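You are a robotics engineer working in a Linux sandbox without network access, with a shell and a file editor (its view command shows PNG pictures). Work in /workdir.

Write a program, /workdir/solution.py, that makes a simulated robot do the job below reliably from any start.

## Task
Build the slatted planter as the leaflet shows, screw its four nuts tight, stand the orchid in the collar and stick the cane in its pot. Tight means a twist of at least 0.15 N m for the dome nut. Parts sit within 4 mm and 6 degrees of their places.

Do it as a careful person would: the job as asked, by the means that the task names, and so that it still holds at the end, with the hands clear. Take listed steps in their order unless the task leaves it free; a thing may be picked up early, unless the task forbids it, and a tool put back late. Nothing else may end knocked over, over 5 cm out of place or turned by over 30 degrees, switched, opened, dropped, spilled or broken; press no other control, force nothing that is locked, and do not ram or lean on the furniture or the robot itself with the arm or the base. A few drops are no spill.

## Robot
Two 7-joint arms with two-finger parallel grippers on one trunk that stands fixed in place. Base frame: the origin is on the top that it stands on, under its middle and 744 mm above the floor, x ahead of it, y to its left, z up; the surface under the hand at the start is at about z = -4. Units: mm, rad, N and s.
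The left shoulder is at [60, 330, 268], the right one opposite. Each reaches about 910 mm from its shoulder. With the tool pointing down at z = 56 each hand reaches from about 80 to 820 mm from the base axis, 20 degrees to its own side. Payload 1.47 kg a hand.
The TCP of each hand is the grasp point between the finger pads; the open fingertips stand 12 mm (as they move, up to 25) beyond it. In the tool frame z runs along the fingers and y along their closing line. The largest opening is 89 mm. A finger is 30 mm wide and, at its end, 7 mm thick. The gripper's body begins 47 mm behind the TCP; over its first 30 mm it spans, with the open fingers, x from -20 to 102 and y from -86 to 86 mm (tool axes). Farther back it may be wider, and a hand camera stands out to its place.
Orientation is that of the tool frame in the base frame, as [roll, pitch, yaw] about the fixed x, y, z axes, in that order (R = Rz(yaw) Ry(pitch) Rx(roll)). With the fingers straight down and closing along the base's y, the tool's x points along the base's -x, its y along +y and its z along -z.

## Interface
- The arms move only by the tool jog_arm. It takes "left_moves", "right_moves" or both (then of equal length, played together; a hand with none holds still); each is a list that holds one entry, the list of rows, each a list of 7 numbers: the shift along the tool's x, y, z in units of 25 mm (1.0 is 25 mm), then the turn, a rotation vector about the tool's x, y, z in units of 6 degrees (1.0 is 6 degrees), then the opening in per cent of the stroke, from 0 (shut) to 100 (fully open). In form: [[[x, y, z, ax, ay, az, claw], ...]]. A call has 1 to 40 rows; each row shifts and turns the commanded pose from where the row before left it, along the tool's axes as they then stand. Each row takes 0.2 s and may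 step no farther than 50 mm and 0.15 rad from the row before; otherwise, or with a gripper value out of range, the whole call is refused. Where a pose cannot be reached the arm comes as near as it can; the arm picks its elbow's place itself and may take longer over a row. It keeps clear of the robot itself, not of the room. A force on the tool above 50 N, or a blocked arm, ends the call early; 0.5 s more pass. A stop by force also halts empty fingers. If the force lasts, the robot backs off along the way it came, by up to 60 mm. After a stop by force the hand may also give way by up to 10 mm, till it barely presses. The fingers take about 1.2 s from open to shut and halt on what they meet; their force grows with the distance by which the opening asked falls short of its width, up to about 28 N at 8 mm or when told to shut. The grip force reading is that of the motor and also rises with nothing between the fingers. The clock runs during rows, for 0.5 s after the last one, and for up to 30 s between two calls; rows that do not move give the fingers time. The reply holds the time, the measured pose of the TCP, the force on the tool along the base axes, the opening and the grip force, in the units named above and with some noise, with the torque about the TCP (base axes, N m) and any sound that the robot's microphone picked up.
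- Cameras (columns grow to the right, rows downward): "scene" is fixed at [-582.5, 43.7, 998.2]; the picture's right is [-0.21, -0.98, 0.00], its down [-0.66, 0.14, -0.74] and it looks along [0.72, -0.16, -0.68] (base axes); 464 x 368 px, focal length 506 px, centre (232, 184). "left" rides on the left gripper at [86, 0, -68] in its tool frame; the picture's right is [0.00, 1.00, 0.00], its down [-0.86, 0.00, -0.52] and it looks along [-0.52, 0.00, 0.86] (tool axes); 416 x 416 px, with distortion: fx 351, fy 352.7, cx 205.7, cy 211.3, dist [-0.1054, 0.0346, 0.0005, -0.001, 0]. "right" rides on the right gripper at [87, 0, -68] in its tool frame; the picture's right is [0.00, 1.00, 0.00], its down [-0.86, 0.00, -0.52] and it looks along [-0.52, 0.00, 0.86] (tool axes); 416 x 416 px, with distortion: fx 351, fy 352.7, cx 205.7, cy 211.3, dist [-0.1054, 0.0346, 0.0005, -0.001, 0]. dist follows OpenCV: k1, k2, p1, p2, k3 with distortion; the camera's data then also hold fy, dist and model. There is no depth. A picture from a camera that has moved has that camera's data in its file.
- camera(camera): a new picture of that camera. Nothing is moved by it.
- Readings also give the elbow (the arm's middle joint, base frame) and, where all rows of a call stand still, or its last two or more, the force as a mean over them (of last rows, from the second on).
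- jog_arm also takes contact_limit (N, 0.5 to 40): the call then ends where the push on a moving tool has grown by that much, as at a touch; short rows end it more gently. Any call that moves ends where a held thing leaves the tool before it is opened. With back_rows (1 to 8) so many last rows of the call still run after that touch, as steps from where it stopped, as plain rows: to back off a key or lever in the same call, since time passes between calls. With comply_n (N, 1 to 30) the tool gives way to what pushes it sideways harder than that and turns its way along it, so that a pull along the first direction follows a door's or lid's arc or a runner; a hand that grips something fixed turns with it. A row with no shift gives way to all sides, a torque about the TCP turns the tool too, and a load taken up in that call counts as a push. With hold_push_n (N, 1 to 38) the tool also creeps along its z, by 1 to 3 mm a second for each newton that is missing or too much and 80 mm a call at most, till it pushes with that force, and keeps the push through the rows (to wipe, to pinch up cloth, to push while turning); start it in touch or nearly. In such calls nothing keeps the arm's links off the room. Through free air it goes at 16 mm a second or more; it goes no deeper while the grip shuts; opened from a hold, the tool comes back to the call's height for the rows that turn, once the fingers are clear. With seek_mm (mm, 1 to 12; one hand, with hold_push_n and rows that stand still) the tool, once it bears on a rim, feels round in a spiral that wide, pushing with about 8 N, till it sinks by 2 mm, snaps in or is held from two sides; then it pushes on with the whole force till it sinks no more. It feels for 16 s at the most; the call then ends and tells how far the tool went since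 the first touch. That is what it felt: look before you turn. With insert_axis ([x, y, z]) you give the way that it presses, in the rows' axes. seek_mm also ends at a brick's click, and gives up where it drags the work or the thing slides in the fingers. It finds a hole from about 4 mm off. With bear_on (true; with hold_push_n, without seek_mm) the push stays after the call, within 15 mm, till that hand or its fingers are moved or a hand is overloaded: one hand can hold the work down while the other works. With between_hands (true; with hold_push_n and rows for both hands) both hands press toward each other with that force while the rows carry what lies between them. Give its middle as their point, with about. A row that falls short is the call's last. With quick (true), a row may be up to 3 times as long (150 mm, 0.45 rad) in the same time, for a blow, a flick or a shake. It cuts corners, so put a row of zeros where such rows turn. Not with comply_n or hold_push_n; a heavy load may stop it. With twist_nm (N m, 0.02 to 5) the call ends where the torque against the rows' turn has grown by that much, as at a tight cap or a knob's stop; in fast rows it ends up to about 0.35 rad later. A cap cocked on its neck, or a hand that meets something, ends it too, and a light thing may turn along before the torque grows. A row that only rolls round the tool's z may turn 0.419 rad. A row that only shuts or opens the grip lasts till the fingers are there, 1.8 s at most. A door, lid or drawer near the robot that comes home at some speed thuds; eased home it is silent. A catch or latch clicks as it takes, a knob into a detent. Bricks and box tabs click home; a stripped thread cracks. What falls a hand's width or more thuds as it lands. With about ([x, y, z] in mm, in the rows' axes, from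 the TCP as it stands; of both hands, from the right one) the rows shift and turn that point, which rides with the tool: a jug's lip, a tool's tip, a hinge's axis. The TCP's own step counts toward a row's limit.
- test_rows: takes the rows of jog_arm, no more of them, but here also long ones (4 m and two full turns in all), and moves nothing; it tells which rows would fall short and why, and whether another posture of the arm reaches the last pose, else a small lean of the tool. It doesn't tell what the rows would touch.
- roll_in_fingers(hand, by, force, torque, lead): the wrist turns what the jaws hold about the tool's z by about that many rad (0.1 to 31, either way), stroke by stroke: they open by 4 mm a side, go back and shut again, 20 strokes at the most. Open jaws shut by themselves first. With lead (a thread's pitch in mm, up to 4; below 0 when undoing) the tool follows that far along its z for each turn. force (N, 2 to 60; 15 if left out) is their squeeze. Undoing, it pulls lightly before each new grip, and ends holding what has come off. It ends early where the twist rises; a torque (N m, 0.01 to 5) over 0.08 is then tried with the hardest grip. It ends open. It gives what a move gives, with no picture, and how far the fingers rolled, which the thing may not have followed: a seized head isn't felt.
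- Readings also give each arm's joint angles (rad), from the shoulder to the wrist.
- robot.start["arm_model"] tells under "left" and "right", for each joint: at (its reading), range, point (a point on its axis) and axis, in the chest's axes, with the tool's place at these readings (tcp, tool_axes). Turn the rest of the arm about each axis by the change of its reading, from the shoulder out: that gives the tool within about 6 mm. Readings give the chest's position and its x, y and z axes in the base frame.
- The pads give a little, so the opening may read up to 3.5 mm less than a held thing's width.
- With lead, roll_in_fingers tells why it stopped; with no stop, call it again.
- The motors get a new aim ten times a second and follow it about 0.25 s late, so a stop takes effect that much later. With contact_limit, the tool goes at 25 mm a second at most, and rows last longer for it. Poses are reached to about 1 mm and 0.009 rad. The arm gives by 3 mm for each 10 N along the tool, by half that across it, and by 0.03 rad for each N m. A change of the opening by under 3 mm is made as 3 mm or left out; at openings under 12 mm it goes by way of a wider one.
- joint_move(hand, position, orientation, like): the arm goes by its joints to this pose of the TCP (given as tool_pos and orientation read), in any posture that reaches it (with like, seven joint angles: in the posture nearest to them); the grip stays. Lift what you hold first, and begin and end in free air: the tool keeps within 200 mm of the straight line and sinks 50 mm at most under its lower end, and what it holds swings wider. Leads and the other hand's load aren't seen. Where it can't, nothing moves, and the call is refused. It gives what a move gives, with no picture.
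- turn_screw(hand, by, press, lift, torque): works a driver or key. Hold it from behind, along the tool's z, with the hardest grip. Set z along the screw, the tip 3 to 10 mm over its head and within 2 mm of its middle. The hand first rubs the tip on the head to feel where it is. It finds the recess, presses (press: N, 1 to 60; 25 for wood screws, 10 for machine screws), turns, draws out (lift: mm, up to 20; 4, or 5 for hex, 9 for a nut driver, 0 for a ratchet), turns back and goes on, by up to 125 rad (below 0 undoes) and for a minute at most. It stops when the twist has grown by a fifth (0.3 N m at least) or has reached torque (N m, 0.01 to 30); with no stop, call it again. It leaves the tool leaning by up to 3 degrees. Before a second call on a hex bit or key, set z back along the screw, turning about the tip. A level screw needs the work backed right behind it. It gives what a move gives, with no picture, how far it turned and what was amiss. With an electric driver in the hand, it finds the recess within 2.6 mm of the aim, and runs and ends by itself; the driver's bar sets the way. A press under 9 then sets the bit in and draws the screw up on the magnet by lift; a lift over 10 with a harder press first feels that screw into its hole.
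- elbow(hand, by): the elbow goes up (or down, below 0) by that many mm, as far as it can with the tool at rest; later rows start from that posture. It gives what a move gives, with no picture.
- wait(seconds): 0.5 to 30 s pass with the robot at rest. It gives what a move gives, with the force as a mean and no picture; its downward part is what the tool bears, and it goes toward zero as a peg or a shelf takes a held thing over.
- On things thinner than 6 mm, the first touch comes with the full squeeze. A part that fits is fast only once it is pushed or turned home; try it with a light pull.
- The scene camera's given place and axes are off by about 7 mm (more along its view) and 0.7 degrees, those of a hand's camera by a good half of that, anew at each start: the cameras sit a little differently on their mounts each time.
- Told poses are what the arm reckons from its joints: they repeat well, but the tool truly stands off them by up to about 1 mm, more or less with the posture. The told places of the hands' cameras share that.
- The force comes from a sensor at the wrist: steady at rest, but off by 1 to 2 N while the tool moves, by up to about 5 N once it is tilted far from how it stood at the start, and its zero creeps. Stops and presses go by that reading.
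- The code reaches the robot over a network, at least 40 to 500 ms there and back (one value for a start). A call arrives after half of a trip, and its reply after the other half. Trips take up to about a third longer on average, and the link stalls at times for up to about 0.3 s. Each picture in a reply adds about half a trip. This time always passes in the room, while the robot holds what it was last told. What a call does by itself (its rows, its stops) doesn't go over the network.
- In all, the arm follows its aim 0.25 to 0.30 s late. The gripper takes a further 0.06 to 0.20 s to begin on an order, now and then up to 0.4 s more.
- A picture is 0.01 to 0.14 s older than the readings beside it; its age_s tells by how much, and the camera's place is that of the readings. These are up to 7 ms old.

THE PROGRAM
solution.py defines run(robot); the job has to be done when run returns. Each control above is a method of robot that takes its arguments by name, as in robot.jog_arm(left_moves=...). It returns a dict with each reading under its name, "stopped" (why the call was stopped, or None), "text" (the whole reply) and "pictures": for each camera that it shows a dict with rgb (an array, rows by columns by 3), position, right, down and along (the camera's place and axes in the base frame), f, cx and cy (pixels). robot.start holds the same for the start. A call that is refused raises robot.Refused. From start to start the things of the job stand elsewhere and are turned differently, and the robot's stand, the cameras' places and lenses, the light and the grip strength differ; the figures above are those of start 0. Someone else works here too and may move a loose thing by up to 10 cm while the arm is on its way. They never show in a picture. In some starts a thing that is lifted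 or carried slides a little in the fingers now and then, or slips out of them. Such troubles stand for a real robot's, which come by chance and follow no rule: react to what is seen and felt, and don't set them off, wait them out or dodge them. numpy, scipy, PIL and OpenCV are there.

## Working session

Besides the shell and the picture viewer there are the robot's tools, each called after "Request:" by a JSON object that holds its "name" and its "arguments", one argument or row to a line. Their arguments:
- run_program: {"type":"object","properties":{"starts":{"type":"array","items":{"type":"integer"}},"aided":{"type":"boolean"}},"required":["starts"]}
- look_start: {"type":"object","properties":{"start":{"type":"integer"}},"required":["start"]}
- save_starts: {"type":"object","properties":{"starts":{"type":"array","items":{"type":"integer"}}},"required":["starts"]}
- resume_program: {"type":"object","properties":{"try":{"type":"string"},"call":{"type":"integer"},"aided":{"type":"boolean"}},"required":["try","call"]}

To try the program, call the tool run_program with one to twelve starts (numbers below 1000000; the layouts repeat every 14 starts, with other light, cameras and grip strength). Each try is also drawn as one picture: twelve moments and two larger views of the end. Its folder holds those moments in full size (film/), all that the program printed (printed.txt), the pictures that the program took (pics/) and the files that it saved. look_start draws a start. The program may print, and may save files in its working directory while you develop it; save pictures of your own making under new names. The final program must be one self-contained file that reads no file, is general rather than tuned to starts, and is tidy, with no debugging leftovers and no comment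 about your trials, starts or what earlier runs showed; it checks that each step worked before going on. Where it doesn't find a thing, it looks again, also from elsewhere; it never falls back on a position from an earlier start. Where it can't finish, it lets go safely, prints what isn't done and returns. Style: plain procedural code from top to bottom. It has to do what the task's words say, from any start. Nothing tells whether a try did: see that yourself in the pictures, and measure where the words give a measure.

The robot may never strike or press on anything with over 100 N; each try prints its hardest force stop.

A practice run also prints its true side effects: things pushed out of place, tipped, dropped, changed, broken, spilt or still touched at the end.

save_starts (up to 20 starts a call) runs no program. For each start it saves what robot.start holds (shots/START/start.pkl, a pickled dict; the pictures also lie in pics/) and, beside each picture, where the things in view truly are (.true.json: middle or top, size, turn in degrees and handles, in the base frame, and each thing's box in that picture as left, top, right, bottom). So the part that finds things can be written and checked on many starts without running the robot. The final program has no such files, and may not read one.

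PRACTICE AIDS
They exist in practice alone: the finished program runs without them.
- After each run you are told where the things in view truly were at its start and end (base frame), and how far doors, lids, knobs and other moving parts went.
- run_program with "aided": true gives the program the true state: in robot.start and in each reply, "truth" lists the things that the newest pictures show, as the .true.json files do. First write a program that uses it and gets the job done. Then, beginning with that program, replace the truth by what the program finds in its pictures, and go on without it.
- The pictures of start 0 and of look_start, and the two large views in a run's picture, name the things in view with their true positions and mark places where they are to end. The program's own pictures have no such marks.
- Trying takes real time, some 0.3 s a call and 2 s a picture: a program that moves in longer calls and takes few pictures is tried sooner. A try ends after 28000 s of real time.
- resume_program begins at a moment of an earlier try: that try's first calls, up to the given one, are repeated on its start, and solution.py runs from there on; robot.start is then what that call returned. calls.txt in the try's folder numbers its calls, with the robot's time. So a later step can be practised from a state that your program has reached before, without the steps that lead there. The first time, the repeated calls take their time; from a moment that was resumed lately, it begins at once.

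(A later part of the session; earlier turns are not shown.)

```bash
cd /workdir && cat src/p6*.py src/p7*.py
```

```text
# ---------------------------------------------------------------- taking and bringing things

def pinch(point, degrees, lean, width, spare=7, cost=0.0, fits=True):
    """A way to hold a thing: the middle of the fingertips at a point of it, the tool turned and leaning.

    Some only serve to move the thing on the table, not to fit it.
    """
    grasp = spin(Z, degrees) @ shift(*point) @ spin(Y, lean) @ DOWN @ shift(z=-fingertip(width))
    return SimpleNamespace(grasp=grasp, lean=lean, width=width, open=width + 2 * spare, cost=cost + abs(lean) / 25, fits=fits)


def low_pinch(offset, degrees, lean, width, **options):
    """A pinch whose lowest corner stays just over the table."""
    return pinch((offset, 0, 2.8 + 16 * np.sin(np.radians(abs(lean)))), degrees, lean, width, **options)


PINCHES = {
    "slat": [low_pinch(offset, degrees, lean, 18, cost=abs(offset - 9) / 20, fits=offset < 30)
             for offset in (9, 22, -8, 50) for degrees in (0, 180) for lean in (0, 15, 30, 45, -15)],
    "nut": [low_pinch(offset, degrees, lean, 22, fits=not lean)
            for degrees in range(0, 360, 30) for offset, lean in ((0, 0), (-11, 20), (-10, 40))],
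    "orchid": [pinch((x, 0, z), degrees, lean, 55, 6) for x, z, degrees, lean in (
        (5.8, 90, 180, -20), (6.4, 93.6, 180, -40), (-6.4, 93.6, 0, 45), (-3.5, 74, 75, 60), (-3.5, 74, -75, 60))]
    + [pinch((-4, 0, z), degrees, lean, 47, 8, fits=False) for degrees in range(0, 360, 10) for z, lean in ((40, 65), (57, 85))],
    "cane": [pinch((offset, 0, 116), degrees, lean, 13.6, 8, cost=0.5 * (offset > 0), fits=lean < 40)
             for degrees in range(0, 360, 30) for offset, lean in ((-7, 0), (-7, -20), (7, 0), (7, 30), (0, 60))],
}
BACK_OFF = 85
ASIDE = {hand: arm_thing(hand, SWUNG_OUT, np.empty((0, 4))) for hand in HANDS}


def crowding(balls, things):
    """The cost of coming near things; it is infinite where one would be touched."""
    gaps = np.array([gap(balls, [thing], 30.0) for thing in things])
    return np.inf if gaps.min() < 1 else 1.5 * np.sum(ramp(gaps, 30, 0) ** 3)


def stance(hand, pose, width, rise, things):
    """The cost of working at a tool pose, and the postures for standing back from it and for standing over it."""
    if not any(thing["kind"] == "arm" for thing in things):
        things = [*things, ASIDE[OTHER[hand]]]
    cost, posture = best_posture(hand, pose, things)
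    if cost < np.inf:
        fingers = hand_balls(width)
        cost += crowding(np.vstack([moved(pose @ shift(z=-back), fingers) for back in (0, 15, 35, 60, BACK_OFF)]), things)
        cost += 0 if arm_gap(hand, posture[None], fingers, [])[0] > 12 else np.inf
    if cost == np.inf:
        return np.inf, None, None
    back_cost, back = best_posture(hand, pose @ shift(z=-BACK_OFF), things, posture)
    over_cost, over = best_posture(hand, shift(z=rise) @ pose, things, posture)
    return cost + 0.2 * (back_cost + over_cost), back, over


def lift_for(thing):
    return 55 if thing["kind"] == "cane" else 45


def ways_to_take(job, things):
    """Each hand and pinch with which one of these things can be taken up, the cheapest first."""
    ways = []
    for thing, hand in product(things, HANDS):
        around = obstacles(job, None if thing["kind"] == "orchid" else thing)
        for way in PINCHES[thing["kind"]]:
            cost, back, _ = stance(hand, thing["pose"] @ way.grasp, way.open, lift_for(thing), around)
            if cost < np.inf:
                cost += way.cost + 0.2 * (hand in job.parked) + job.failures.count((id(thing), hand, id(way)))
                ways.append(SimpleNamespace(thing=thing, hand=hand, way=way, grasp=way.grasp, back=back, cost=cost))
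    return sorted(ways, key=lambda hold: hold.cost)


def best_place(job, hold, places, rise, judged):
    """The cost of the easiest of these places for a held thing, that place, and the posture over it.

    The stances that have been judged are kept in a dict, as many pinches of a round thing lead to the same ones.
    """
    around, stances = obstacles(job, hold.thing), []
    for place in places:
        key = hold.hand, *np.round(place @ hold.grasp, 2).ravel()
        if key not in judged:
            judged[key] = stance(hold.hand, place @ hold.grasp, hold.way.open, rise, around)
        stances.append(judged[key])
    best = np.argmin([cost for cost, _, _ in stances])
    return stances[best][0], places[best], stances[best][2]


def best_hold(job, holds, places, rise, toll=lambda hold: 0):
    """The cost and the hold that is best for both taking up and setting down at one of these places."""
    best, judged = (np.inf, None), {}
    for hold in holds:
        cost = hold.cost + toll(hold)
        if cost < best[0]:
            cost += best_place(job, hold, places, rise, judged)[0]
        if cost < best[0]:
            best = cost, hold
    return best


def free_spots(job, thing):
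    """Poses on the table where a thing can stand with room around it, those in easy reach of both arms first."""
    around = screens(job, thing)
    spots = [shift(x, y, job.table) @ spin(Z, degrees) for x in range(200, 601, 40) for y in range(-400, 401, 40)
             for degrees in range(0, {"slat": 180, "orchid": 360}.get(thing["kind"], 1), 45)]
    room = gap(np.array([moved(spot, LOAD_BALLS[thing["kind"]]) for spot in spots]), around)
    awkward = [norm(spot[:2, 3] - (350, 0)) - 8 * space for spot, space in zip(spots, room)]
    return [spots[index] for index in np.argsort(awkward) if room[index] > 20]


def held_thing(job):
    return dict(job.hold.thing, pose=tool_pose(job, job.hold.hand) @ inv(job.hold.grasp))


def take(job, hold):
    """Looks closely at a thing, takes it and lifts it. Tells False if it lies elsewhere than planned."""
    hand, thing, way = hold.hand, hold.thing, hold.way
    park(job, OTHER[hand])
    set_fingers(job, hand, max(way.open, 60))
    travel(job, hand, hold.back)
    if not relocate(job, hand, thing):
        job.things = [other for other in job.things if other is not thing]
        raise RuntimeError(f"the {thing['kind']} is not where it was seen")
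    pose = shift(*thing["pose"][:3, 3]) @ spin(Z, heading(thing["pose"][:3, X])) @ hold.grasp
    pose[:3, 3] += apply(thing["pose"] @ hold.grasp, (0, 0, 18)) - apply(pose, (0, 0, 18))
    change = step_between(job.aim[hand], pose @ shift(z=-BACK_OFF))
    if norm(change[:3]) > 9 or norm(change[3:]) > 0.15:
        return False
    set_fingers(job, hand, way.open)
    must_glide(job, hand, pose @ shift(z=-BACK_OFF if thing["kind"] == "orchid" else -30))
    must_glide(job, hand, pose, 3, contact_limit=5)
    if abs(set_fingers(job, hand, 0) - way.width) > 3.5:
        raise RuntimeError(f"the fingers did not close on the {thing['kind']}")
    hold.grasp = inv(thing["pose"]) @ tool_pose(job, hand)
    job.hold, job.things = hold, [other for other in job.things if other is not thing]
    must_glide(job, hand, shift(*lift_for(thing) * thing["pose"][:3, Z]) @ job.aim[hand], 8)
    return True


def holds_on(job):
    return opening(job, job.hold.hand) > 4


def let_go(job):
    """Opens the fingers and draws the hand back. Returns which hand it was."""
    hold, job.hold = job.hold, None
    set_fingers(job, hold.hand, hold.way.open)
    must_glide(job, hold.hand, job.aim[hold.hand] @ shift(z=-BACK_OFF), 15)
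    return hold.hand


def bear_down(job, depth):
    """Lowers the held thing straight down, by some depth at the most, till it rests on something."""
    hand = job.hold.hand
    end = shift(z=-depth) @ job.aim[hand]
    if depth > 10:
        glide(job, hand, shift(z=8) @ end, 4, contact_limit=4)
    glide(job, hand, end, 1.2, contact_limit=3)


def set_down(job, spots):
    """Stands the held thing at the easiest of these spots."""
    hold = job.hold
    cost, spot, over = best_place(job, hold, spots, 45, {})
    if cost == np.inf:
        raise RuntimeError(f"there is no room to set the {hold.thing['kind']} down")
    travel(job, hold.hand, over)
    bear_down(job, 48)
    hold.thing["pose"] = spot
    job.things.append(hold.thing)
    let_go(job)


def move_aside(job, thing):
    """Moves a thing to a free spot, if a hand can take it. Tells whether one could."""
    for _ in range(3):
        spots = free_spots(job, thing)[:60:3]
        hold = best_hold(job, ways_to_take(job, [thing]), spots, 45)[1]
        if not hold:
            break
        if take(job, hold):
            set_down(job, spots)
            return True
    return False


def fetch(job, kind, places, rise, pale=None, hand_costs=None):
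    """Takes a thing of a kind in such a way that the hand can bring it to one of some places on the frame.

    Where no hand can do both, the thing is first set down somewhere from where one can.
    """
    def toll(hold):
        return (hand_costs or {}).get(hold.hand, 0) if hold.way.fits else np.inf

    for _ in range(8):
        wanted = [thing for thing in of_kind(job, kind) if thing.get("pale") == pale]
        holds = ways_to_take(job, wanted)
        if not holds:
            in_the_way = [other for other in job.things if other["kind"] in ("slat", "nut", "orchid")
                          and gap(moved(other["pose"], LOAD_BALLS[other["kind"]]), wanted) < 50]
            if any(move_aside(job, other) for other in in_the_way):
                continue
            raise RuntimeError(f"no {kind} is within reach")
        targets = [job.frame["pose"] @ place for place in places]
        cost, hold = best_hold(job, holds, targets, rise, toll)
        halt = None
        if cost > 8:
            for spot in free_spots(job, holds[0].thing)[:45:3]:
                first, first_hold = best_hold(job, holds, [spot], 45)
                if first + 3 < cost:
                    onward = ways_to_take(job, [dict(first_hold.thing, pose=spot)])
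                    second = best_hold(job, onward, targets, rise, toll)[0]
                    if first + second + 1 < cost:
                        cost, hold, halt = first + second + 1, first_hold, spot
        if not hold:
            raise RuntimeError(f"no hand can bring a {kind} to its place")
        job.failures.append((id(hold.thing), hold.hand, id(hold.way)))
        taken = take(job, hold)
        if taken and halt is None:
            return
        if taken:
            set_down(job, [halt])
        job.failures.pop()
    raise RuntimeError(f"the {kind} could not be fetched")


# ---------------------------------------------------------------- the steps of the job

# How far a held thing may be from where the fingers are thought to have it.
IN_HAND = {"slat": (3, 0.6, 2, 0.3, 3, 0.4), "nut": (1.5, 1.5, 1, 1, 1, 0), "orchid": (2, 2, 1, 1, 1, 0),
           "cane": (3, 3, 1, 1.5, 1.5, 0)}
# How high over the way in a thing is lined up, how far it is felt in, by what steps it is tried aside, and how far over
# its place it may come to rest.
WAY_IN = {"slat": (28, 13, 0.35, 2.5), "nut": (28, 1.7, 0.5, 6.8), "orchid": (105, 5, 1.0, 2.5), "cane": (125, 8, 1.0, 3.5)}
PITCH = 1.0
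TIGHT = 0.25
TURNING_HAND = np.array([(0, 0, 0, 35), (0, 0, -55, 78), (0, 0, -115, 70), (0, 0, -175, 46)]
                        + [(*apply(spin(Z, degrees), (92, 0, -84)), 22) for degrees in range(0, 360, 15)])


def line_up(job, place):
    """Measures the held thing and the frame in one picture. Returns the tool's pose with the thing at its place."""
    hold, kind = job.hold, job.hold.thing["kind"]
    view = look(job, hold.hand)
    for slack in (1, 3):
        pose, share = fit(view, held_thing(job), slack * np.array(IN_HAND[kind]), [job.frame])
        if share > 0.58:
            break
    else:
        raise RuntimeError(f"the {kind} does not show in the fingers")
    hold.grasp = inv(pose) @ tool_pose(job, hold.hand)
    view.free = cv2.erode(unhidden(view, [held_thing(job)]), np.ones((5, 5)))
    if not locate(job, view, job.frame) and not relocate(job, hold.hand, job.frame):
        raise RuntimeError("the frame does not show")
    return job.frame["pose"] @ place @ hold.grasp


def bring(job, places, rise):
    """Takes the held thing over the easiest of some places. Returns that place and the tool's pose at it."""
    hold = job.hold
    planned = SimpleNamespace(**{**vars(hold), "grasp": hold.way.grasp})
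    for _ in range(3):
        cost, target, over = best_place(job, planned, [job.frame["pose"] @ place for place in places], rise, {})
        if cost == np.inf:
            break
        travel(job, hold.hand, over)
        place = inv(job.frame["pose"]) @ target
        seat = line_up(job, place)
        change = step_between(job.aim[hold.hand], shift(z=rise) @ seat)
        if norm(change[:3]) < 12 and norm(change[3:]) < 0.15:
            return place, seat
        planned = hold
    raise RuntimeError(f"the {hold.thing['kind']} cannot be brought to its place")


def height_over(job, seat):
    return tool_pose(job, job.hold.hand)[Z, 3] - seat[Z, 3]


def feel_in(job, seat, start, end, play):
    """Lowers the held thing from one height over its seat to another. Where it catches, it tries a little aside."""
    for attempt in range(7):
        aside = shift(*apply(spin(Z, 137.5 * attempt), (play * np.sqrt(attempt), 0, 0))) @ seat
        must_glide(job, job.hold.hand, shift(z=start) @ aside, 10)
        if not glide(job, job.hold.hand, shift(z=end) @ aside, 1.2, contact_limit=3):
            return True
        start = height_over(job, seat) + 3
    return False


def put_in(job, places, mouth):
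    """Lowers the held thing into one of some places on the frame, whose way in begins at a height over them."""
    hand, kind = job.hold.hand, job.hold.thing["kind"]
    rise, entry, play, rest = WAY_IN[kind]
    place, seat = bring(job, places, mouth + rise)
    for attempt in range(3):
        if rise > 50 and not attempt:
            must_glide(job, hand, shift(z=mouth + rise) @ seat, 10)
            must_glide(job, hand, shift(z=mouth + 20) @ seat, 10)
        if attempt or kind == "cane":
            seat = line_up(job, place)
        if feel_in(job, seat, mouth + 4, max(mouth - entry, 3), play):
            bear_down(job, height_over(job, seat) + 2)
            if -2.5 < height_over(job, seat) < rest and holds_on(job):
                job.built.append((kind, place))
                return
        must_glide(job, hand, shift(z=mouth + 20 - height_over(job, seat)) @ job.aim[hand], 5)
    raise RuntimeError(f"the {kind} does not go into its place")


def confirm(job, hand):
    """Checks by eye that the last part sits in its place."""
    kind, place = job.built.pop()
    for view in views_round(job, hand, job.frame):
        if locate(job, view, dict_frame := dict(job.frame, parts=[*job.built, (kind, place)])):
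            job.frame["pose"] = dict_frame["pose"]
            part = {"kind": kind, "pose": job.frame["pose"] @ place}
            pose, share = fit(view, part, (1, 1, 1, 1, 1, 0.3), [job.frame])
            offset = step_between(part["pose"], pose)
            if share > 0.5 and norm(offset[:3]) < 3.5 and norm(offset[3:]) < 0.09:
                job.built.append((kind, place @ shift(*offset[:2] * (kind == "orchid"))))
                return
    raise RuntimeError(f"the {kind} does not show in its place")


def slat_place(layer, side):
    """The even layers are dark and lie across the deck's boards."""
    return spin(Z, 90 * (layer % 2 == 0)) @ shift(0, side * ROD_OFFSET, DECK_TOP + layer * SLAT_HEIGHT)


def make_room(job):
    """Moves the parts away that the fingers could not get at beside the finished planter."""
    finished = dict(job.frame, parts=[("slat", slat_place(layer, side)) for layer in range(5) for side in (-1, 1)])
    for thing in of_kind(job, "slat") + of_kind(job, "nut"):
        if gap(moved(thing["pose"], LOAD_BALLS[thing["kind"]]), [finished]) < 55:
            later = SimpleNamespace(**{**vars(job), "things": [*job.things, finished]})
            if not any(hold.cost < 6 for hold in ways_to_take(later, [thing])):
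                move_aside(job, thing)


def lay_slat(job, layer, side):
    """Threads a slat over two rods."""
    if layer < 3 and side < 0:
        make_room(job)
    places = [slat_place(layer, side) @ spin(Z, degrees) for degrees in (0, 180)]
    mouth = ROD_TIP - places[0][Z, 3]
    fetch(job, "slat", places, mouth + WAY_IN["slat"][0], pale=layer % 2 == 1)
    put_in(job, places, mouth)
    confirm(job, let_go(job))


def best_press(job, hand, rod, other_joints):
    """The cost, the tool's pose and the posture to start from, for pressing on the top slat across from a rod."""
    options, around = [], [*obstacles(job), arm_thing(OTHER[hand], other_joints, TURNING_HAND)]
    for along, degrees, lean, roll in product((0, -rod[Y] / 2), range(-90, 91, 45), (25, 50), (0, 90, 270)):
        spot = np.array([-rod[X], along, STACK_TOP + 6])
        pose = job.frame["pose"] @ shift(*spot) @ spin(Z, heading(spot[:2] - rod) + degrees) @ spin(Y, lean) @ DOWN
        pose = pose @ shift(7 if roll else 15) @ spin(Z, roll) @ shift(z=-fingertip(0))
        cost, back, _ = stance(hand, pose, 0, 10, around)
        options.append((cost + 0.5 * pose[:2, Z] @ (0, -MIRROR[hand]), pose, back))
    options.sort(key=lambda option: option[0])
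    for cost, pose, back in options[:6]:
        if cost < np.inf and plan_route(hand, back, SWUNG_OUT, hand_balls(0), [t for t in around if t["kind"] != "wall"], 20):
            return cost, pose, back
    return np.inf, None, None


def hold_frame(job, hand, rod):
    """Presses the frame down with shut fingers, so that it does not turn with the nut."""
    cost, pose, back = best_press(job, hand, rod, joints(job, OTHER[hand]))
    if cost == np.inf:
        raise RuntimeError("the frame cannot be held")
    set_fingers(job, hand, 0)
    travel(job, hand, back)
    must_glide(job, hand, pose, 10)
    free = job.reading[hand + "_ft_force"][Z]
    glide(job, hand, shift(z=-12) @ pose, 1.2, contact_limit=3)
    for _ in range(4):
        must_glide(job, hand, shift(z=-1.2) @ job.aim[hand])
        if job.reading[hand + "_ft_force"][Z] - free > 6:
            return
    raise RuntimeError("the fingers do not bear on the frame")


def free_turn(job, hand):
    """How many degrees the wrist can turn back and ahead, in steps of one flat of a nut."""
    limits, around = [], [*screens(job, job.frame), other_arm(job, hand)]
    for way in (-MIRROR[hand], MIRROR[hand]):
        many = joints(job, hand) + np.outer(way * np.radians(np.arange(30, 300, 30)), np.eye(7)[6])
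        free = (way * many[:, 6] < 2.3) & (arm_gap(hand, many, hand_balls(36), around) > 8)
        limits.append(30 * np.cumprod(free).sum())
    return limits


def twist(job, hand, degrees, pace, advance=0.0, **options):
    """Turns the tool about its axis by so many degrees a row, while it advances along it."""
    return jog(job, hand, np.r_[0, 0, advance, 0, 0, np.radians(degrees)], int(abs(degrees) / pace) + 1, **options)


def screw_down(job, seat):
    """Turns the held nut down its rod, stroke by stroke, till it withstands a firm twist."""
    hand, width = job.hold.hand, job.hold.way.open
    back, ahead = free_turn(job, hand)
    stroke, turned = back + ahead, 0
    while stroke and turned < 11 * 360:
        advance = min(PITCH * ahead / 360, height_over(job, seat) + 1)
        stopped = twist(job, hand, ahead, 20, advance, twist_nm=0.1)
        if stopped and "torque" in (twist(job, hand, 40, 1.5, twist_nm=TIGHT) or ""):
            return
        turned += ahead
        set_fingers(job, hand, width)
        twist(job, hand, -stroke, 23)
        set_fingers(job, hand, 0)
        ahead = stroke
    raise RuntimeError("the nut does not get tight")


def fit_nut(job, rod):
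    """Sets a nut on a rod and screws it tight, while the other hand holds the frame."""
    places = [shift(*rod, STACK_TOP) @ spin(Z, degrees) for degrees in range(0, 360, 30)]
    tolls = {}
    for hand in HANDS:
        upright = SimpleNamespace(thing=None, hand=hand, way=PINCHES["nut"][0], grasp=PINCHES["nut"][0].grasp)
        cost, _, posture = best_place(job, upright, [job.frame["pose"] @ place for place in places], 5, {})
        tolls[hand] = best_press(job, OTHER[hand], rod, posture)[0] if cost < np.inf else np.inf
    fetch(job, "nut", places, 36, hand_costs=tolls)
    helper = OTHER[job.hold.hand]
    put_in(job, places, ROD_TIP - STACK_TOP)
    hold_frame(job, helper, rod)
    screw_down(job, job.frame["pose"] @ job.built[-1][1] @ job.hold.grasp)
    hand = let_go(job)
    must_glide(job, helper, shift(z=10) @ job.aim[helper], 4)
    must_glide(job, helper, job.aim[helper] @ shift(z=-BACK_OFF), 15)
    confirm(job, hand)


def stand_orchid(job):
    """Stands the pot in the collar."""
    places = [shift(z=DECK_TOP) @ spin(Z, degrees) for degrees in (0, 180)]
    fetch(job, "orchid", places, 115)
    put_in(job, places, COLLAR_TOP - DECK_TOP)
    confirm(job, let_go(job))


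def stick_cane(job):
    """Sticks the cane into the hole in the middle of the pot."""
    places = [job.built[-1][1] @ shift(z=SOIL_TOP - HOLE_DEPTH) @ spin(Z, degrees) for degrees in range(0, 360, 30)]
    fetch(job, "cane", places, HOLE_DEPTH + 125)
    put_in(job, places, HOLE_DEPTH)
    confirm(job, let_go(job))


# ---------------------------------------------------------------- the whole job

def empty_hands(job):
    """Puts down what a hand still holds and draws both hands back from the work."""
    if job.hold and holds_on(job):
        hand, thing = job.hold.hand, job.hold.thing
        while gap(moved(held_thing(job)["pose"], LOAD_BALLS[thing["kind"]]), obstacles(job)) < 12:
            must_glide(job, hand, shift(z=20) @ job.aim[hand], 5)
        set_down(job, free_spots(job, thing)[:60:3])
    job.hold = None
    for hand in HANDS:
        if gap(moved(tool_pose(job, hand), carried_balls(job, hand)), obstacles(job)) < 12:
            if opening(job, hand) > 5:
                set_fingers(job, hand, opening(job, hand) + 12 * (job.claw[hand] == 0))
            must_glide(job, hand, shift(z=3) @ job.aim[hand] @ shift(z=-BACK_OFF), 8)


def recover(job):
    """After a mishap: frees the hands and finds the parts anew."""
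    busy = min(HANDS, key=lambda hand: job.aim[hand][Z, 3])
    place = job.aim[busy][:2, 3]
    empty_hands(job)
    take_stock(job, place)


def begin(robot):
    job = SimpleNamespace(robot=robot, reading=robot.start, table=-4.0, table_colour={}, things=[], built=[],
                          frame=None, hold=None, parked=set(), failures=[],
                          mount={hand: np.zeros(6) for hand in HANDS}, claw=dict.fromkeys(HANDS, 100))
    job.aim = {hand: tool_pose(job, hand) for hand in HANDS}
    return job


def list_steps():
    steps = [("finding the parts", survey, ())]
    steps += [(f"a slat of layer {layer + 1}", lay_slat, (layer, side)) for layer in range(5) for side in (-1, 1)]
    steps += [("a nut", fit_nut, (rod,)) for rod in RODS]
    return steps + [("the orchid", stand_orchid, ()), ("the cane", stick_cane, ())]


def attempt(job, name, step, arguments):
    """Tries a step a few times. Tells whether it worked."""
    for count in range(4):
        try:
            if count and name != "finding the parts":
                recover(job)
            step(job, *arguments)
            return True
        except (RuntimeError, job.robot.Refused) as trouble:
            print(f"Trouble with {name}: {trouble}")
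    return False


def run(robot):
    job = begin(robot)
    steps = list_steps()
    while steps and attempt(job, *steps[0]):
        steps.pop(0)
    try:
        empty_hands(job)
        for hand in HANDS:
            park(job, hand)
    except (RuntimeError, robot.Refused) as trouble:
        print(f"Trouble with clearing the hands: {trouble}")
    print("Not done: " + ", ".join(name for name, _, _ in steps) if steps else "The planter is finished.")
```

```bash
cd /workdir && cat dev/build.py dev/debug.py dev/dry.py dev/lib.py dev/tr.sh dev/ed.py; nproc; free -g; ls
```

```text
# build.py final | dev [only=python-list] [resume=RUN:STEP] [extra=file]
import sys,glob,pickle,base64,zlib
src=''.join(open(f).read() for f in sorted(glob.glob('/workdir/src/p*.py')))
if sys.argv[1]!='final':
    o=dict(a.split('=',1) for a in sys.argv[2:]);res=None
    if 'resume' in o:
        run,step=o['resume'].split(':');st,n=pickle.load(open(f'/workdir/runs/{run}/state{int(step):02d}.pkl','rb'))
        res=(base64.b64encode(zlib.compress(pickle.dumps(st))).decode(),int(step),n);print('resume',run,'call',n)
    if 'extra' in o: src+='\n'+open(o['extra']).read()
    src+=f"\n_ONLY={o.get('only')}\n_RESUME={res!r}\n"+open('/workdir/dev/debug.py').read()
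compile(src,'s','exec');open('/workdir/solution.py','w').write(src);print(len(src.splitlines()),'lines')


# ======== DEV HOOKS ========
import pickle as _pk, time as _tm, base64 as _b64, zlib as _zl
np.set_printoptions(precision=2,suppress=True,linewidth=220)
_G={'n':0,'t0':_tm.time()}
def _sb(a,b):
    s=step_between(a,b);return np.r_[s[:3],np.degrees(s[3:])]
def _ps(p): return '(%.1f %.1f %.1f h%.1f t%.1f)'%(*p[:3,3],heading(p[:3,0]),tilt(p))
class _R:
    def __init__(s,r): s.r=r;s.start=r.start;s.Refused=r.Refused
    def __getattr__(s,k):
        def f(**kw):
            try: r=getattr(s.r,k)(**kw)
            except s.r.Refused as e: print('  REFUSED',k,{a:np.round(b,2) if a!='hand' else b for a,b in kw.items() if 'moves' not in a},e);raise
            _G['n']+=1;n=_G['n']
            h=kw.get('hand') or ('left' if 'left_moves' in kw else 'right')
            if k=='camera':
                j=_G['job'];p=r['pictures'][kw['camera']]
                _pk.dump(dict(pictures=r['pictures'],truth=r.get('truth'),read={a:b for a,b in j.reading.items() if a!='pictures'},job=_state(j)),open('v%04d.pkl'%n,'wb'));print('  #%d pic'%n)
            elif h+'_tool_pos' in r:
                print('  #%d %.0fs %s %s'%(n,r['time_s'],k[:5],h[0]),np.array(r[h+'_tool_pos']),'F',r[h+'_ft_force'],'M',r[h+'_moment'],'q7',r[h+'_joint angles'][6],'w',r[h+'_width'],r[h+'_finger_force'],'q',np.array(r[h+'_joint angles']) if k=='joint_move' else '',{a:b for a,b in kw.items() if a not in('hand','position','orientation','like') and 'moves' not in a} or '','STOP '+r['stopped'][:130] if r['stopped'] else '',{a:b for a,b in r.items() if not a.startswith(('stopped','left_','right_','chest','left joints','right joints')) and a not in('text','stopped','time_s','truth','pictures')} or '')
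            if 'truth' in r:
                _G['truth']=r['truth'];K=_G.setdefault('known',list(s.start.get('truth') or []));j=_G['job']
                for t in r['truth']:
                    c=np.array(t['centre'])
                    if j.hold and j.hold.thing['kind'] in t['name'] and h+'_tool_pos' in r and r[j.hold.hand+'_width']>4 and norm(c-r[j.hold.hand+'_tool_pos'])<(90 if 'orchid' in t['name'] else 62): continue
                    if k!='camera' and not any(u['name']==t['name'] and norm(c-u['centre'])<4 for u in K):
                        K.append(t);print('  NEWPOS',t['name'],t['centre'],t['yaw'],t['tilt'],t['size'])
            return r
        return f
def _state(j): return {k:v for k,v in vars(j).items() if k not in('robot','reading')}
def _trace(name,show):
    f=globals()[name]
    def g(*a,**k):
        t=_tm.process_time();r=f(*a,**k);m=show(r,*a,**k)
        if m: print(' ',name,m,'[%.1fs]'%(_tm.process_time()-t))
        return r
    globals()[name]=g
_trace('fit',lambda r,v,t,*a,**k:'%s %s d%s share %.2f'%(t['kind'],_ps(r[0]),_sb(t['pose'],r[0]),r[1]))
_trace('sightings',lambda r,j,v,kind,*a,**k:kind+' '+' '.join('%.2f(%d,%d,%d)'%(t['score'],*t['pose'][:2,3],heading(t['pose'][:3,0])) for t in r[:12]))
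_trace('calibrate',lambda r,j,h:'%s %s %s frame %s'%(h,j.mount[h][:3],np.degrees(j.mount[h][3:]),_ps(j.frame['pose'])))
_trace('glide',lambda r,j,h,g,*a,**k:'err %s %s'%(tool_pose(j,h)[:3,3]-g[:3,3],_sb(g,tool_pose(j,h))[3:]))
_trace('travel',lambda r,j,h,g,*a,**k:'err %s'%(tool_pose(j,h)[:3,3]-j.aim[h][:3,3]))
_trace('best_hold',lambda r,*a,**k:'%.2f %s %s pick %.2f grasp %s'%(r[0],r[1].hand,_ps(r[1].thing['pose']),r[1].cost,_ps(r[1].grasp@DOWN)) if r[1] else 'none')
_begin,_list=begin,list_steps
def begin(robot):
    j=_G['job']=_begin(_R(robot))
    if _RESUME: vars(j).update(_pk.loads(_zl.decompress(_b64.b64decode(_RESUME[0]))));_G['n']=_RESUME[2]
    if j.frame and 'parts' not in j.frame:
        j.frame['parts']=j.built;of_kind(j,'leaflet')[0]['parts']=[('sheet',spin(Y,30))]
    return j
def list_steps():
    def wrapped(i,name,step):
        def g(j,*a):
            print('STEP',i,name,'call',_G['n'],'real %.0fs'%(_tm.time()-_G['t0']))
            if i not in _G: _G[i]=1;_pk.dump((_state(j),_G['n']),open('state%02d.pkl'%i,'wb'))
            step(j,*a)
            if _G.get('truth'): print('TRUTH',[(t['name'][-6:],t['centre'],t['yaw'],t['tilt']) for t in _G['truth'] if 'slat' not in t['name']])
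            _G[i+1]=1;_pk.dump((_state(j),_G['n']),open('state%02d.pkl'%(i+1),'wb'))
        return g
    L=[(n,wrapped(i,n,s),a) for i,(n,s,a) in enumerate(_list())]
    return [x for i,x in enumerate(L) if i>=(_RESUME[1] if _RESUME else 0) and (_ONLY is None or i in _ONLY)]
_run=run
def run(robot):
    import traceback
    try: _run(robot)
    except Exception: print('CRASH',traceback.format_exc())
    print('END real %.0fs calls %d'%(_tm.time()-_G['t0'],_G['n']));print(' '*2500)
# offline kinematic dry run: python3 dry.py LAYOUT[:seed] ...
import lib,traceback
from lib import *
G=vars(lib)
L=pickle.load(open('layouts.pkl','rb'))
class Ref(Exception): pass
S=SimpleNamespace()
def read():
    r={'stopped':None}
    for h in HANDS:
        p=posture_pose(h,S.q[h]);r[h+'_tool_pos']=p[:3,3];r[h+'_orientation']=Rotation.from_matrix(p[:3,:3]).as_euler('xyz')
        r[h+'_joint angles']=S.q[h];r[h+'_width']=S.w[h];S.f+=7;r[h+'_ft_force']=[0,0,S.f]
    return r
class Bot:
    Refused=Ref
    def joint_move(s,hand,like,**k): S.q[hand]=np.array(like);S.moves+=1;return read()
def jog_(job,hand,step,count,**o):
    n=int(norm(step[:3])/15+norm(step[3:])/.2)+1;q=S.q[hand].copy();W=np.array([1,1,1,300,300,300])
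    for i in list(range(1,n+1))+[n,n]:
        g=job.aim[hand]@step_pose(step*i/n);p=posture_pose(hand,q)
        J=np.array([step_between(p,posture_pose(hand,q+e*1e-4))*W/1e-4 for e in np.eye(7)]).T;e=step_between(p,g)*W
        q=np.clip(q+J.T@np.linalg.solve(J@J.T+25*np.eye(6),e),JOINT_LOW,JOINT_HIGH)
    if norm(e)>3: S.log.append('q%s'%q);return 'the arm fell short'
    S.q[hand]=q;job.aim[hand]=job.aim[hand]@step_pose(step);job.reading=read()
def fingers_(job,hand,w):
    S.w[hand]=w if w or job.hold and job.hold.hand!=hand else S.grip;job.reading=read();return S.w[hand]
_take=take
def take_(job,hold):
    S.grip=hold.way.width;S.log.append('%s%.1f/%d'%(hold.hand[0],hold.cost,hold.way.lean));return _take(job,hold)
def line_(job,place,*a): S.seat=job.frame['pose']@place@job.hold.grasp;return S.seat
_bp=best_press
def screw_(job,*a): S.log.append('turn%s press%.1f'%(list(map(int,free_turn(job,job.hold.hand))),S.pc))
def bp_(*a): r=_bp(*a);S.pc=r[0];return r
G.update(jog=jog_,set_fingers=fingers_,take=take_,relocate=lambda *a:True,line_up=line_,screw_down=screw_,best_press=bp_,
  bear_down=lambda job,d:G['must_glide'](job,job.hold.hand,shift(z=2.5-d)@job.aim[job.hold.hand]),take_stock=lambda *a,**k:None,confirm=lambda *a,**k:True)
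for a in sys.argv[1:]:
    s,*seed=map(int,a.split(':'));things,st=pickle.loads(pickle.dumps(L[s]))
    if s==4:
        for t in things:
            if t['kind'] in('cane','holder'): t['pose'][:2,3]=(874,201)
        P=[t for t in things if t.get('pale')];min(P,key=lambda t:t['score'])['pale']=False
    if seed:
        rng=np.random.default_rng(seed[0]*100+s)
        for t in rng.permutation([t for t in things if t['kind'] in('slat','nut','orchid','frame','holder')]):
            for _ in range(20):
                p=shift(*rng.uniform(-70,70,2))@t['pose']@spin(Z,rng.uniform(-180,180))
                B=LOAD_BALLS.get(t['kind'],np.array([(x,y,20,20.) for x in(-1,0,1) for y in(-1,0,1)])*([56,56,1,1] if t['kind']=='frame' else [15,15,1,1]))
                if gap(moved(p,B),[u for u in things if u is not t and u['kind']!='cane']+[dict(kind='trunk',pose=shift())])>15:
                    t['pose']=p
                    if t['kind']=='holder': [u for u in things if u['kind']=='cane'][0]['pose'][:2,3]=p[:2,3]
                    break
    S.q={h:np.array(st[h+'_joint angles']) for h in HANDS};S.w=dict.fromkeys(HANDS,88.8);S.f=0;S.moves=0
    bot=Bot();bot.start=read();job=begin(bot);job.things=things;job.frame=of_kind(job,'frame')[0];job.built=job.frame['parts']
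    out=[];T0=time.time()
    for name,step,args in list_steps()[1:]:
        S.log=[];t0=time.time();m=S.moves
        try: step(job,*args)
        except RuntimeError as e: pickle.dump({k:v for k,v in vars(job).items() if k!='robot'},open(f'/tmp/fail{s}.pkl','wb'));S.tb=sys.exc_info()[2];out.append('FAIL %s: %s %s'%(name,e,S.log));break
        out.append(('' if 'slat' in name else '\n   '+name+' ')+' '.join(S.log)+'[%d,%.0fs]'%(S.moves-m,time.time()-t0))
    print(a,' '.join(out),'total %.0fs'%(time.time()-T0),flush=True)
import sys,glob,pickle,time
for _f in sorted(glob.glob('/workdir/src/p*.py')): exec(compile(open(_f).read(),_f,'exec'))
np.set_printoptions(precision=2,suppress=True,linewidth=220)
KIND={'planter frame':'frame','dark slat':'slat','pale slat':'slat','dome nut':'nut','potted orchid':'orchid','orchid cane':'holder'}
def load_survey(s,n=12):
    d=pickle.load(open(glob.glob(f'/workdir/runs/00[56]_start{s}/survey.pkl')[0],'rb'))
    job=SimpleNamespace(table=-4.,mount={h:np.zeros(6) for h in HANDS},table_colour={})
    views=[]
    for v in d['views']:
        if v['cam']=='scene': continue
        balls=np.vstack([arm_balls(h,v['q'][h],hand_balls(88.8)) for h in HANDS])
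        views.append(make_view(v,v['cam'],job.mount[v['cam']],balls))
    views=views[:n]
    g=make_grid((300,0),150,6)*[1,2.2];P=np.dstack([g,0*g[...,0]-4])
    for h in HANDS:
        c=[sample(v.colour,project(v,P))[sample(v.free,project(v,P))>0] for v in views if v.hand==h]
        if c: job.table_colour[h]=np.median(np.vstack(c),0)
    T=[]
    for t in d['truth']:
        k=KIND.get(t['name'])
        if k:
            p=shift(*t['centre'][:2],t['foot_top_z'][0])@spin(Z,t['yaw'])
            if k=='orchid': p=p@shift(10.3)
            T.append(dict(kind=k,pose=p,name=t['name']))
    return job,views,T
def draw(view,things,scale=1,mask=True):
    im=view.lens['rgb'].copy()
    if mask: im[view.free==0]=im[view.free==0]//2+np.array([0,0,100],np.uint8)
    im=cv2.resize(im,None,fx=scale,fy=scale,interpolation=cv2.INTER_CUBIC)
    for t in things:
        for pts in apply(inv(camera_pose(view))@t['pose'],corners(SOLIDS[t['kind']])):
            if pts[:,2].min()>10:
                u=np.clip((to_pixels(view,pts)+.5)*scale-.5,-1e4,1e4)
                cv2.polylines(im,[cv2.convexHull(u.round().astype(np.int32))],True,(255,0,255),1)
    return im[::-1,::-1,::-1]
def mosaic(ims,cols,out='/workdir/dev/v.png'):
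    ims=list(ims)
    while len(ims)%cols: ims.append(np.zeros_like(ims[0]))
    cv2.imwrite(out,np.vstack([np.hstack(ims[i:i+cols]) for i in range(0,len(ims),cols)]))
def load_pic(f,mount):
    r=pickle.load(open(f,'rb'));h,p=list(r['pictures'].items())[0];rd=r['read']
    v=make_view(p,h,mount,np.vstack([arm_balls(k,rd[k+'_joint angles'],hand_balls(rd[k+'_width'])) for k in HANDS]))
    v.tool=make_pose(rd[h+'_tool_pos'],Rotation.from_euler('xyz',rd[h+'_orientation']).as_matrix());v.read=rd
    return v
def draw_fit(view,thing,others=(),size=500,zoom=True):
    m=match_edges(view,thing,others,2);u=project(view,apply(thing['pose'],m.points))
    lo=np.clip(u.min(0)-15,0,415);sz=(u.max(0)-lo).max()+15
    if not zoom: lo,sz=np.zeros(2),416
    z=size/sz
    im=cv2.warpAffine(view.lens['rgb'],np.array([[z,0,-lo[0]*z],[0,z,-lo[1]*z]]),(size,size),flags=cv2.INTER_CUBIC)
    for a,b,k in zip(u,m.pixels,m.weights):
        A=tuple(((a-lo)*z).round().astype(int));B=tuple(((b-lo)*z).round().astype(int))
        cv2.line(im,A,B,(255,0,0));cv2.circle(im,A,1,(0,255,255) if k>.5 else (255,0,255),-1)
    return im[::-1,::-1,::-1]
def sb(a,b):
    s=step_between(a,b);return np.r_[s[:3],np.degrees(s[3:])]
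def load(f):
    r=pickle.load(open(f,'rb'));job=SimpleNamespace(**r['job']);h=list(r['pictures'])[0]
    v=load_pic(f,job.mount[h]);job.reading=r['read'];T=[]
    for t in r.get('truth') or []:
        k=KIND.get(t['name'])
        if k: T.append(dict(kind=k,name=t['name'],pose=shift(*t['centre'][:2],t['foot_top_z'][0])@spin(Z,t['yaw'])@shift(10.3*(k=='orchid'))))
    return job,v,T
for d in /workdir/runs/$1_start*; do echo "== $d"; grep -E '^STEP|Trouble|CRASH|Error|REFUSED|Not done|^END|sound' $d/printed.txt | awk '/^STEP/{s=$2" c"$(NF-2);next}{print "  ["s"] "$0}' | cut -c1-${2:-230}; done
def sub(f,a,b,n=1):
    s=open(f).read();assert s.count(a)>=1,(f,a);open(f,'w').write(s.replace(a,b) if n==0 else s.replace(a,b,n))
def between(f,a,b,new):
    s=open(f).read();i=s.index(a);j=s.index(b,i) if b else len(s);open(f,'w').write(s[:i]+new+s[j:])
P1,P2,P3,P4,P5,P6,P7=[f'/workdir/src/{n}.py' for n in 'p1_geometry p2_seeing p3_fitting p4_moving p5_survey p6_handling p7_job'.split()]
2
               total        used        free      shared  buff/cache   available
Mem:               3           0           2           0           1           3
Swap:              0           0           0
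dev
pics
runs
shots
solution.py
src
src_bak1
src_bak2
start0
```

```bash
cd /workdir && python3 dev/build.py final; ls runs; df -h /workdir | tail -1; cp -r src src_bak3
```

```text
1571 lines
002_start1
003_start8
004_start4
005_start0
005_start1
005_start2
005_start3
005_start4
005_start5
005_start6
006_start10
006_start11
006_start12
006_start13
006_start7
006_start8
006_start9
007_start8
008_start8
009_start1
010_start1
011_start3
011_start8
012_start3
013_start3
014_start3
015_start14
015_start15
015_start16
015_start17
015_start18
015_start19
015_start20
015_start21
015_start22
015_start23
015_start24
015_start25
016_start22
017_start22
/dev/vda        252G  3.1G   79G   4% /
```

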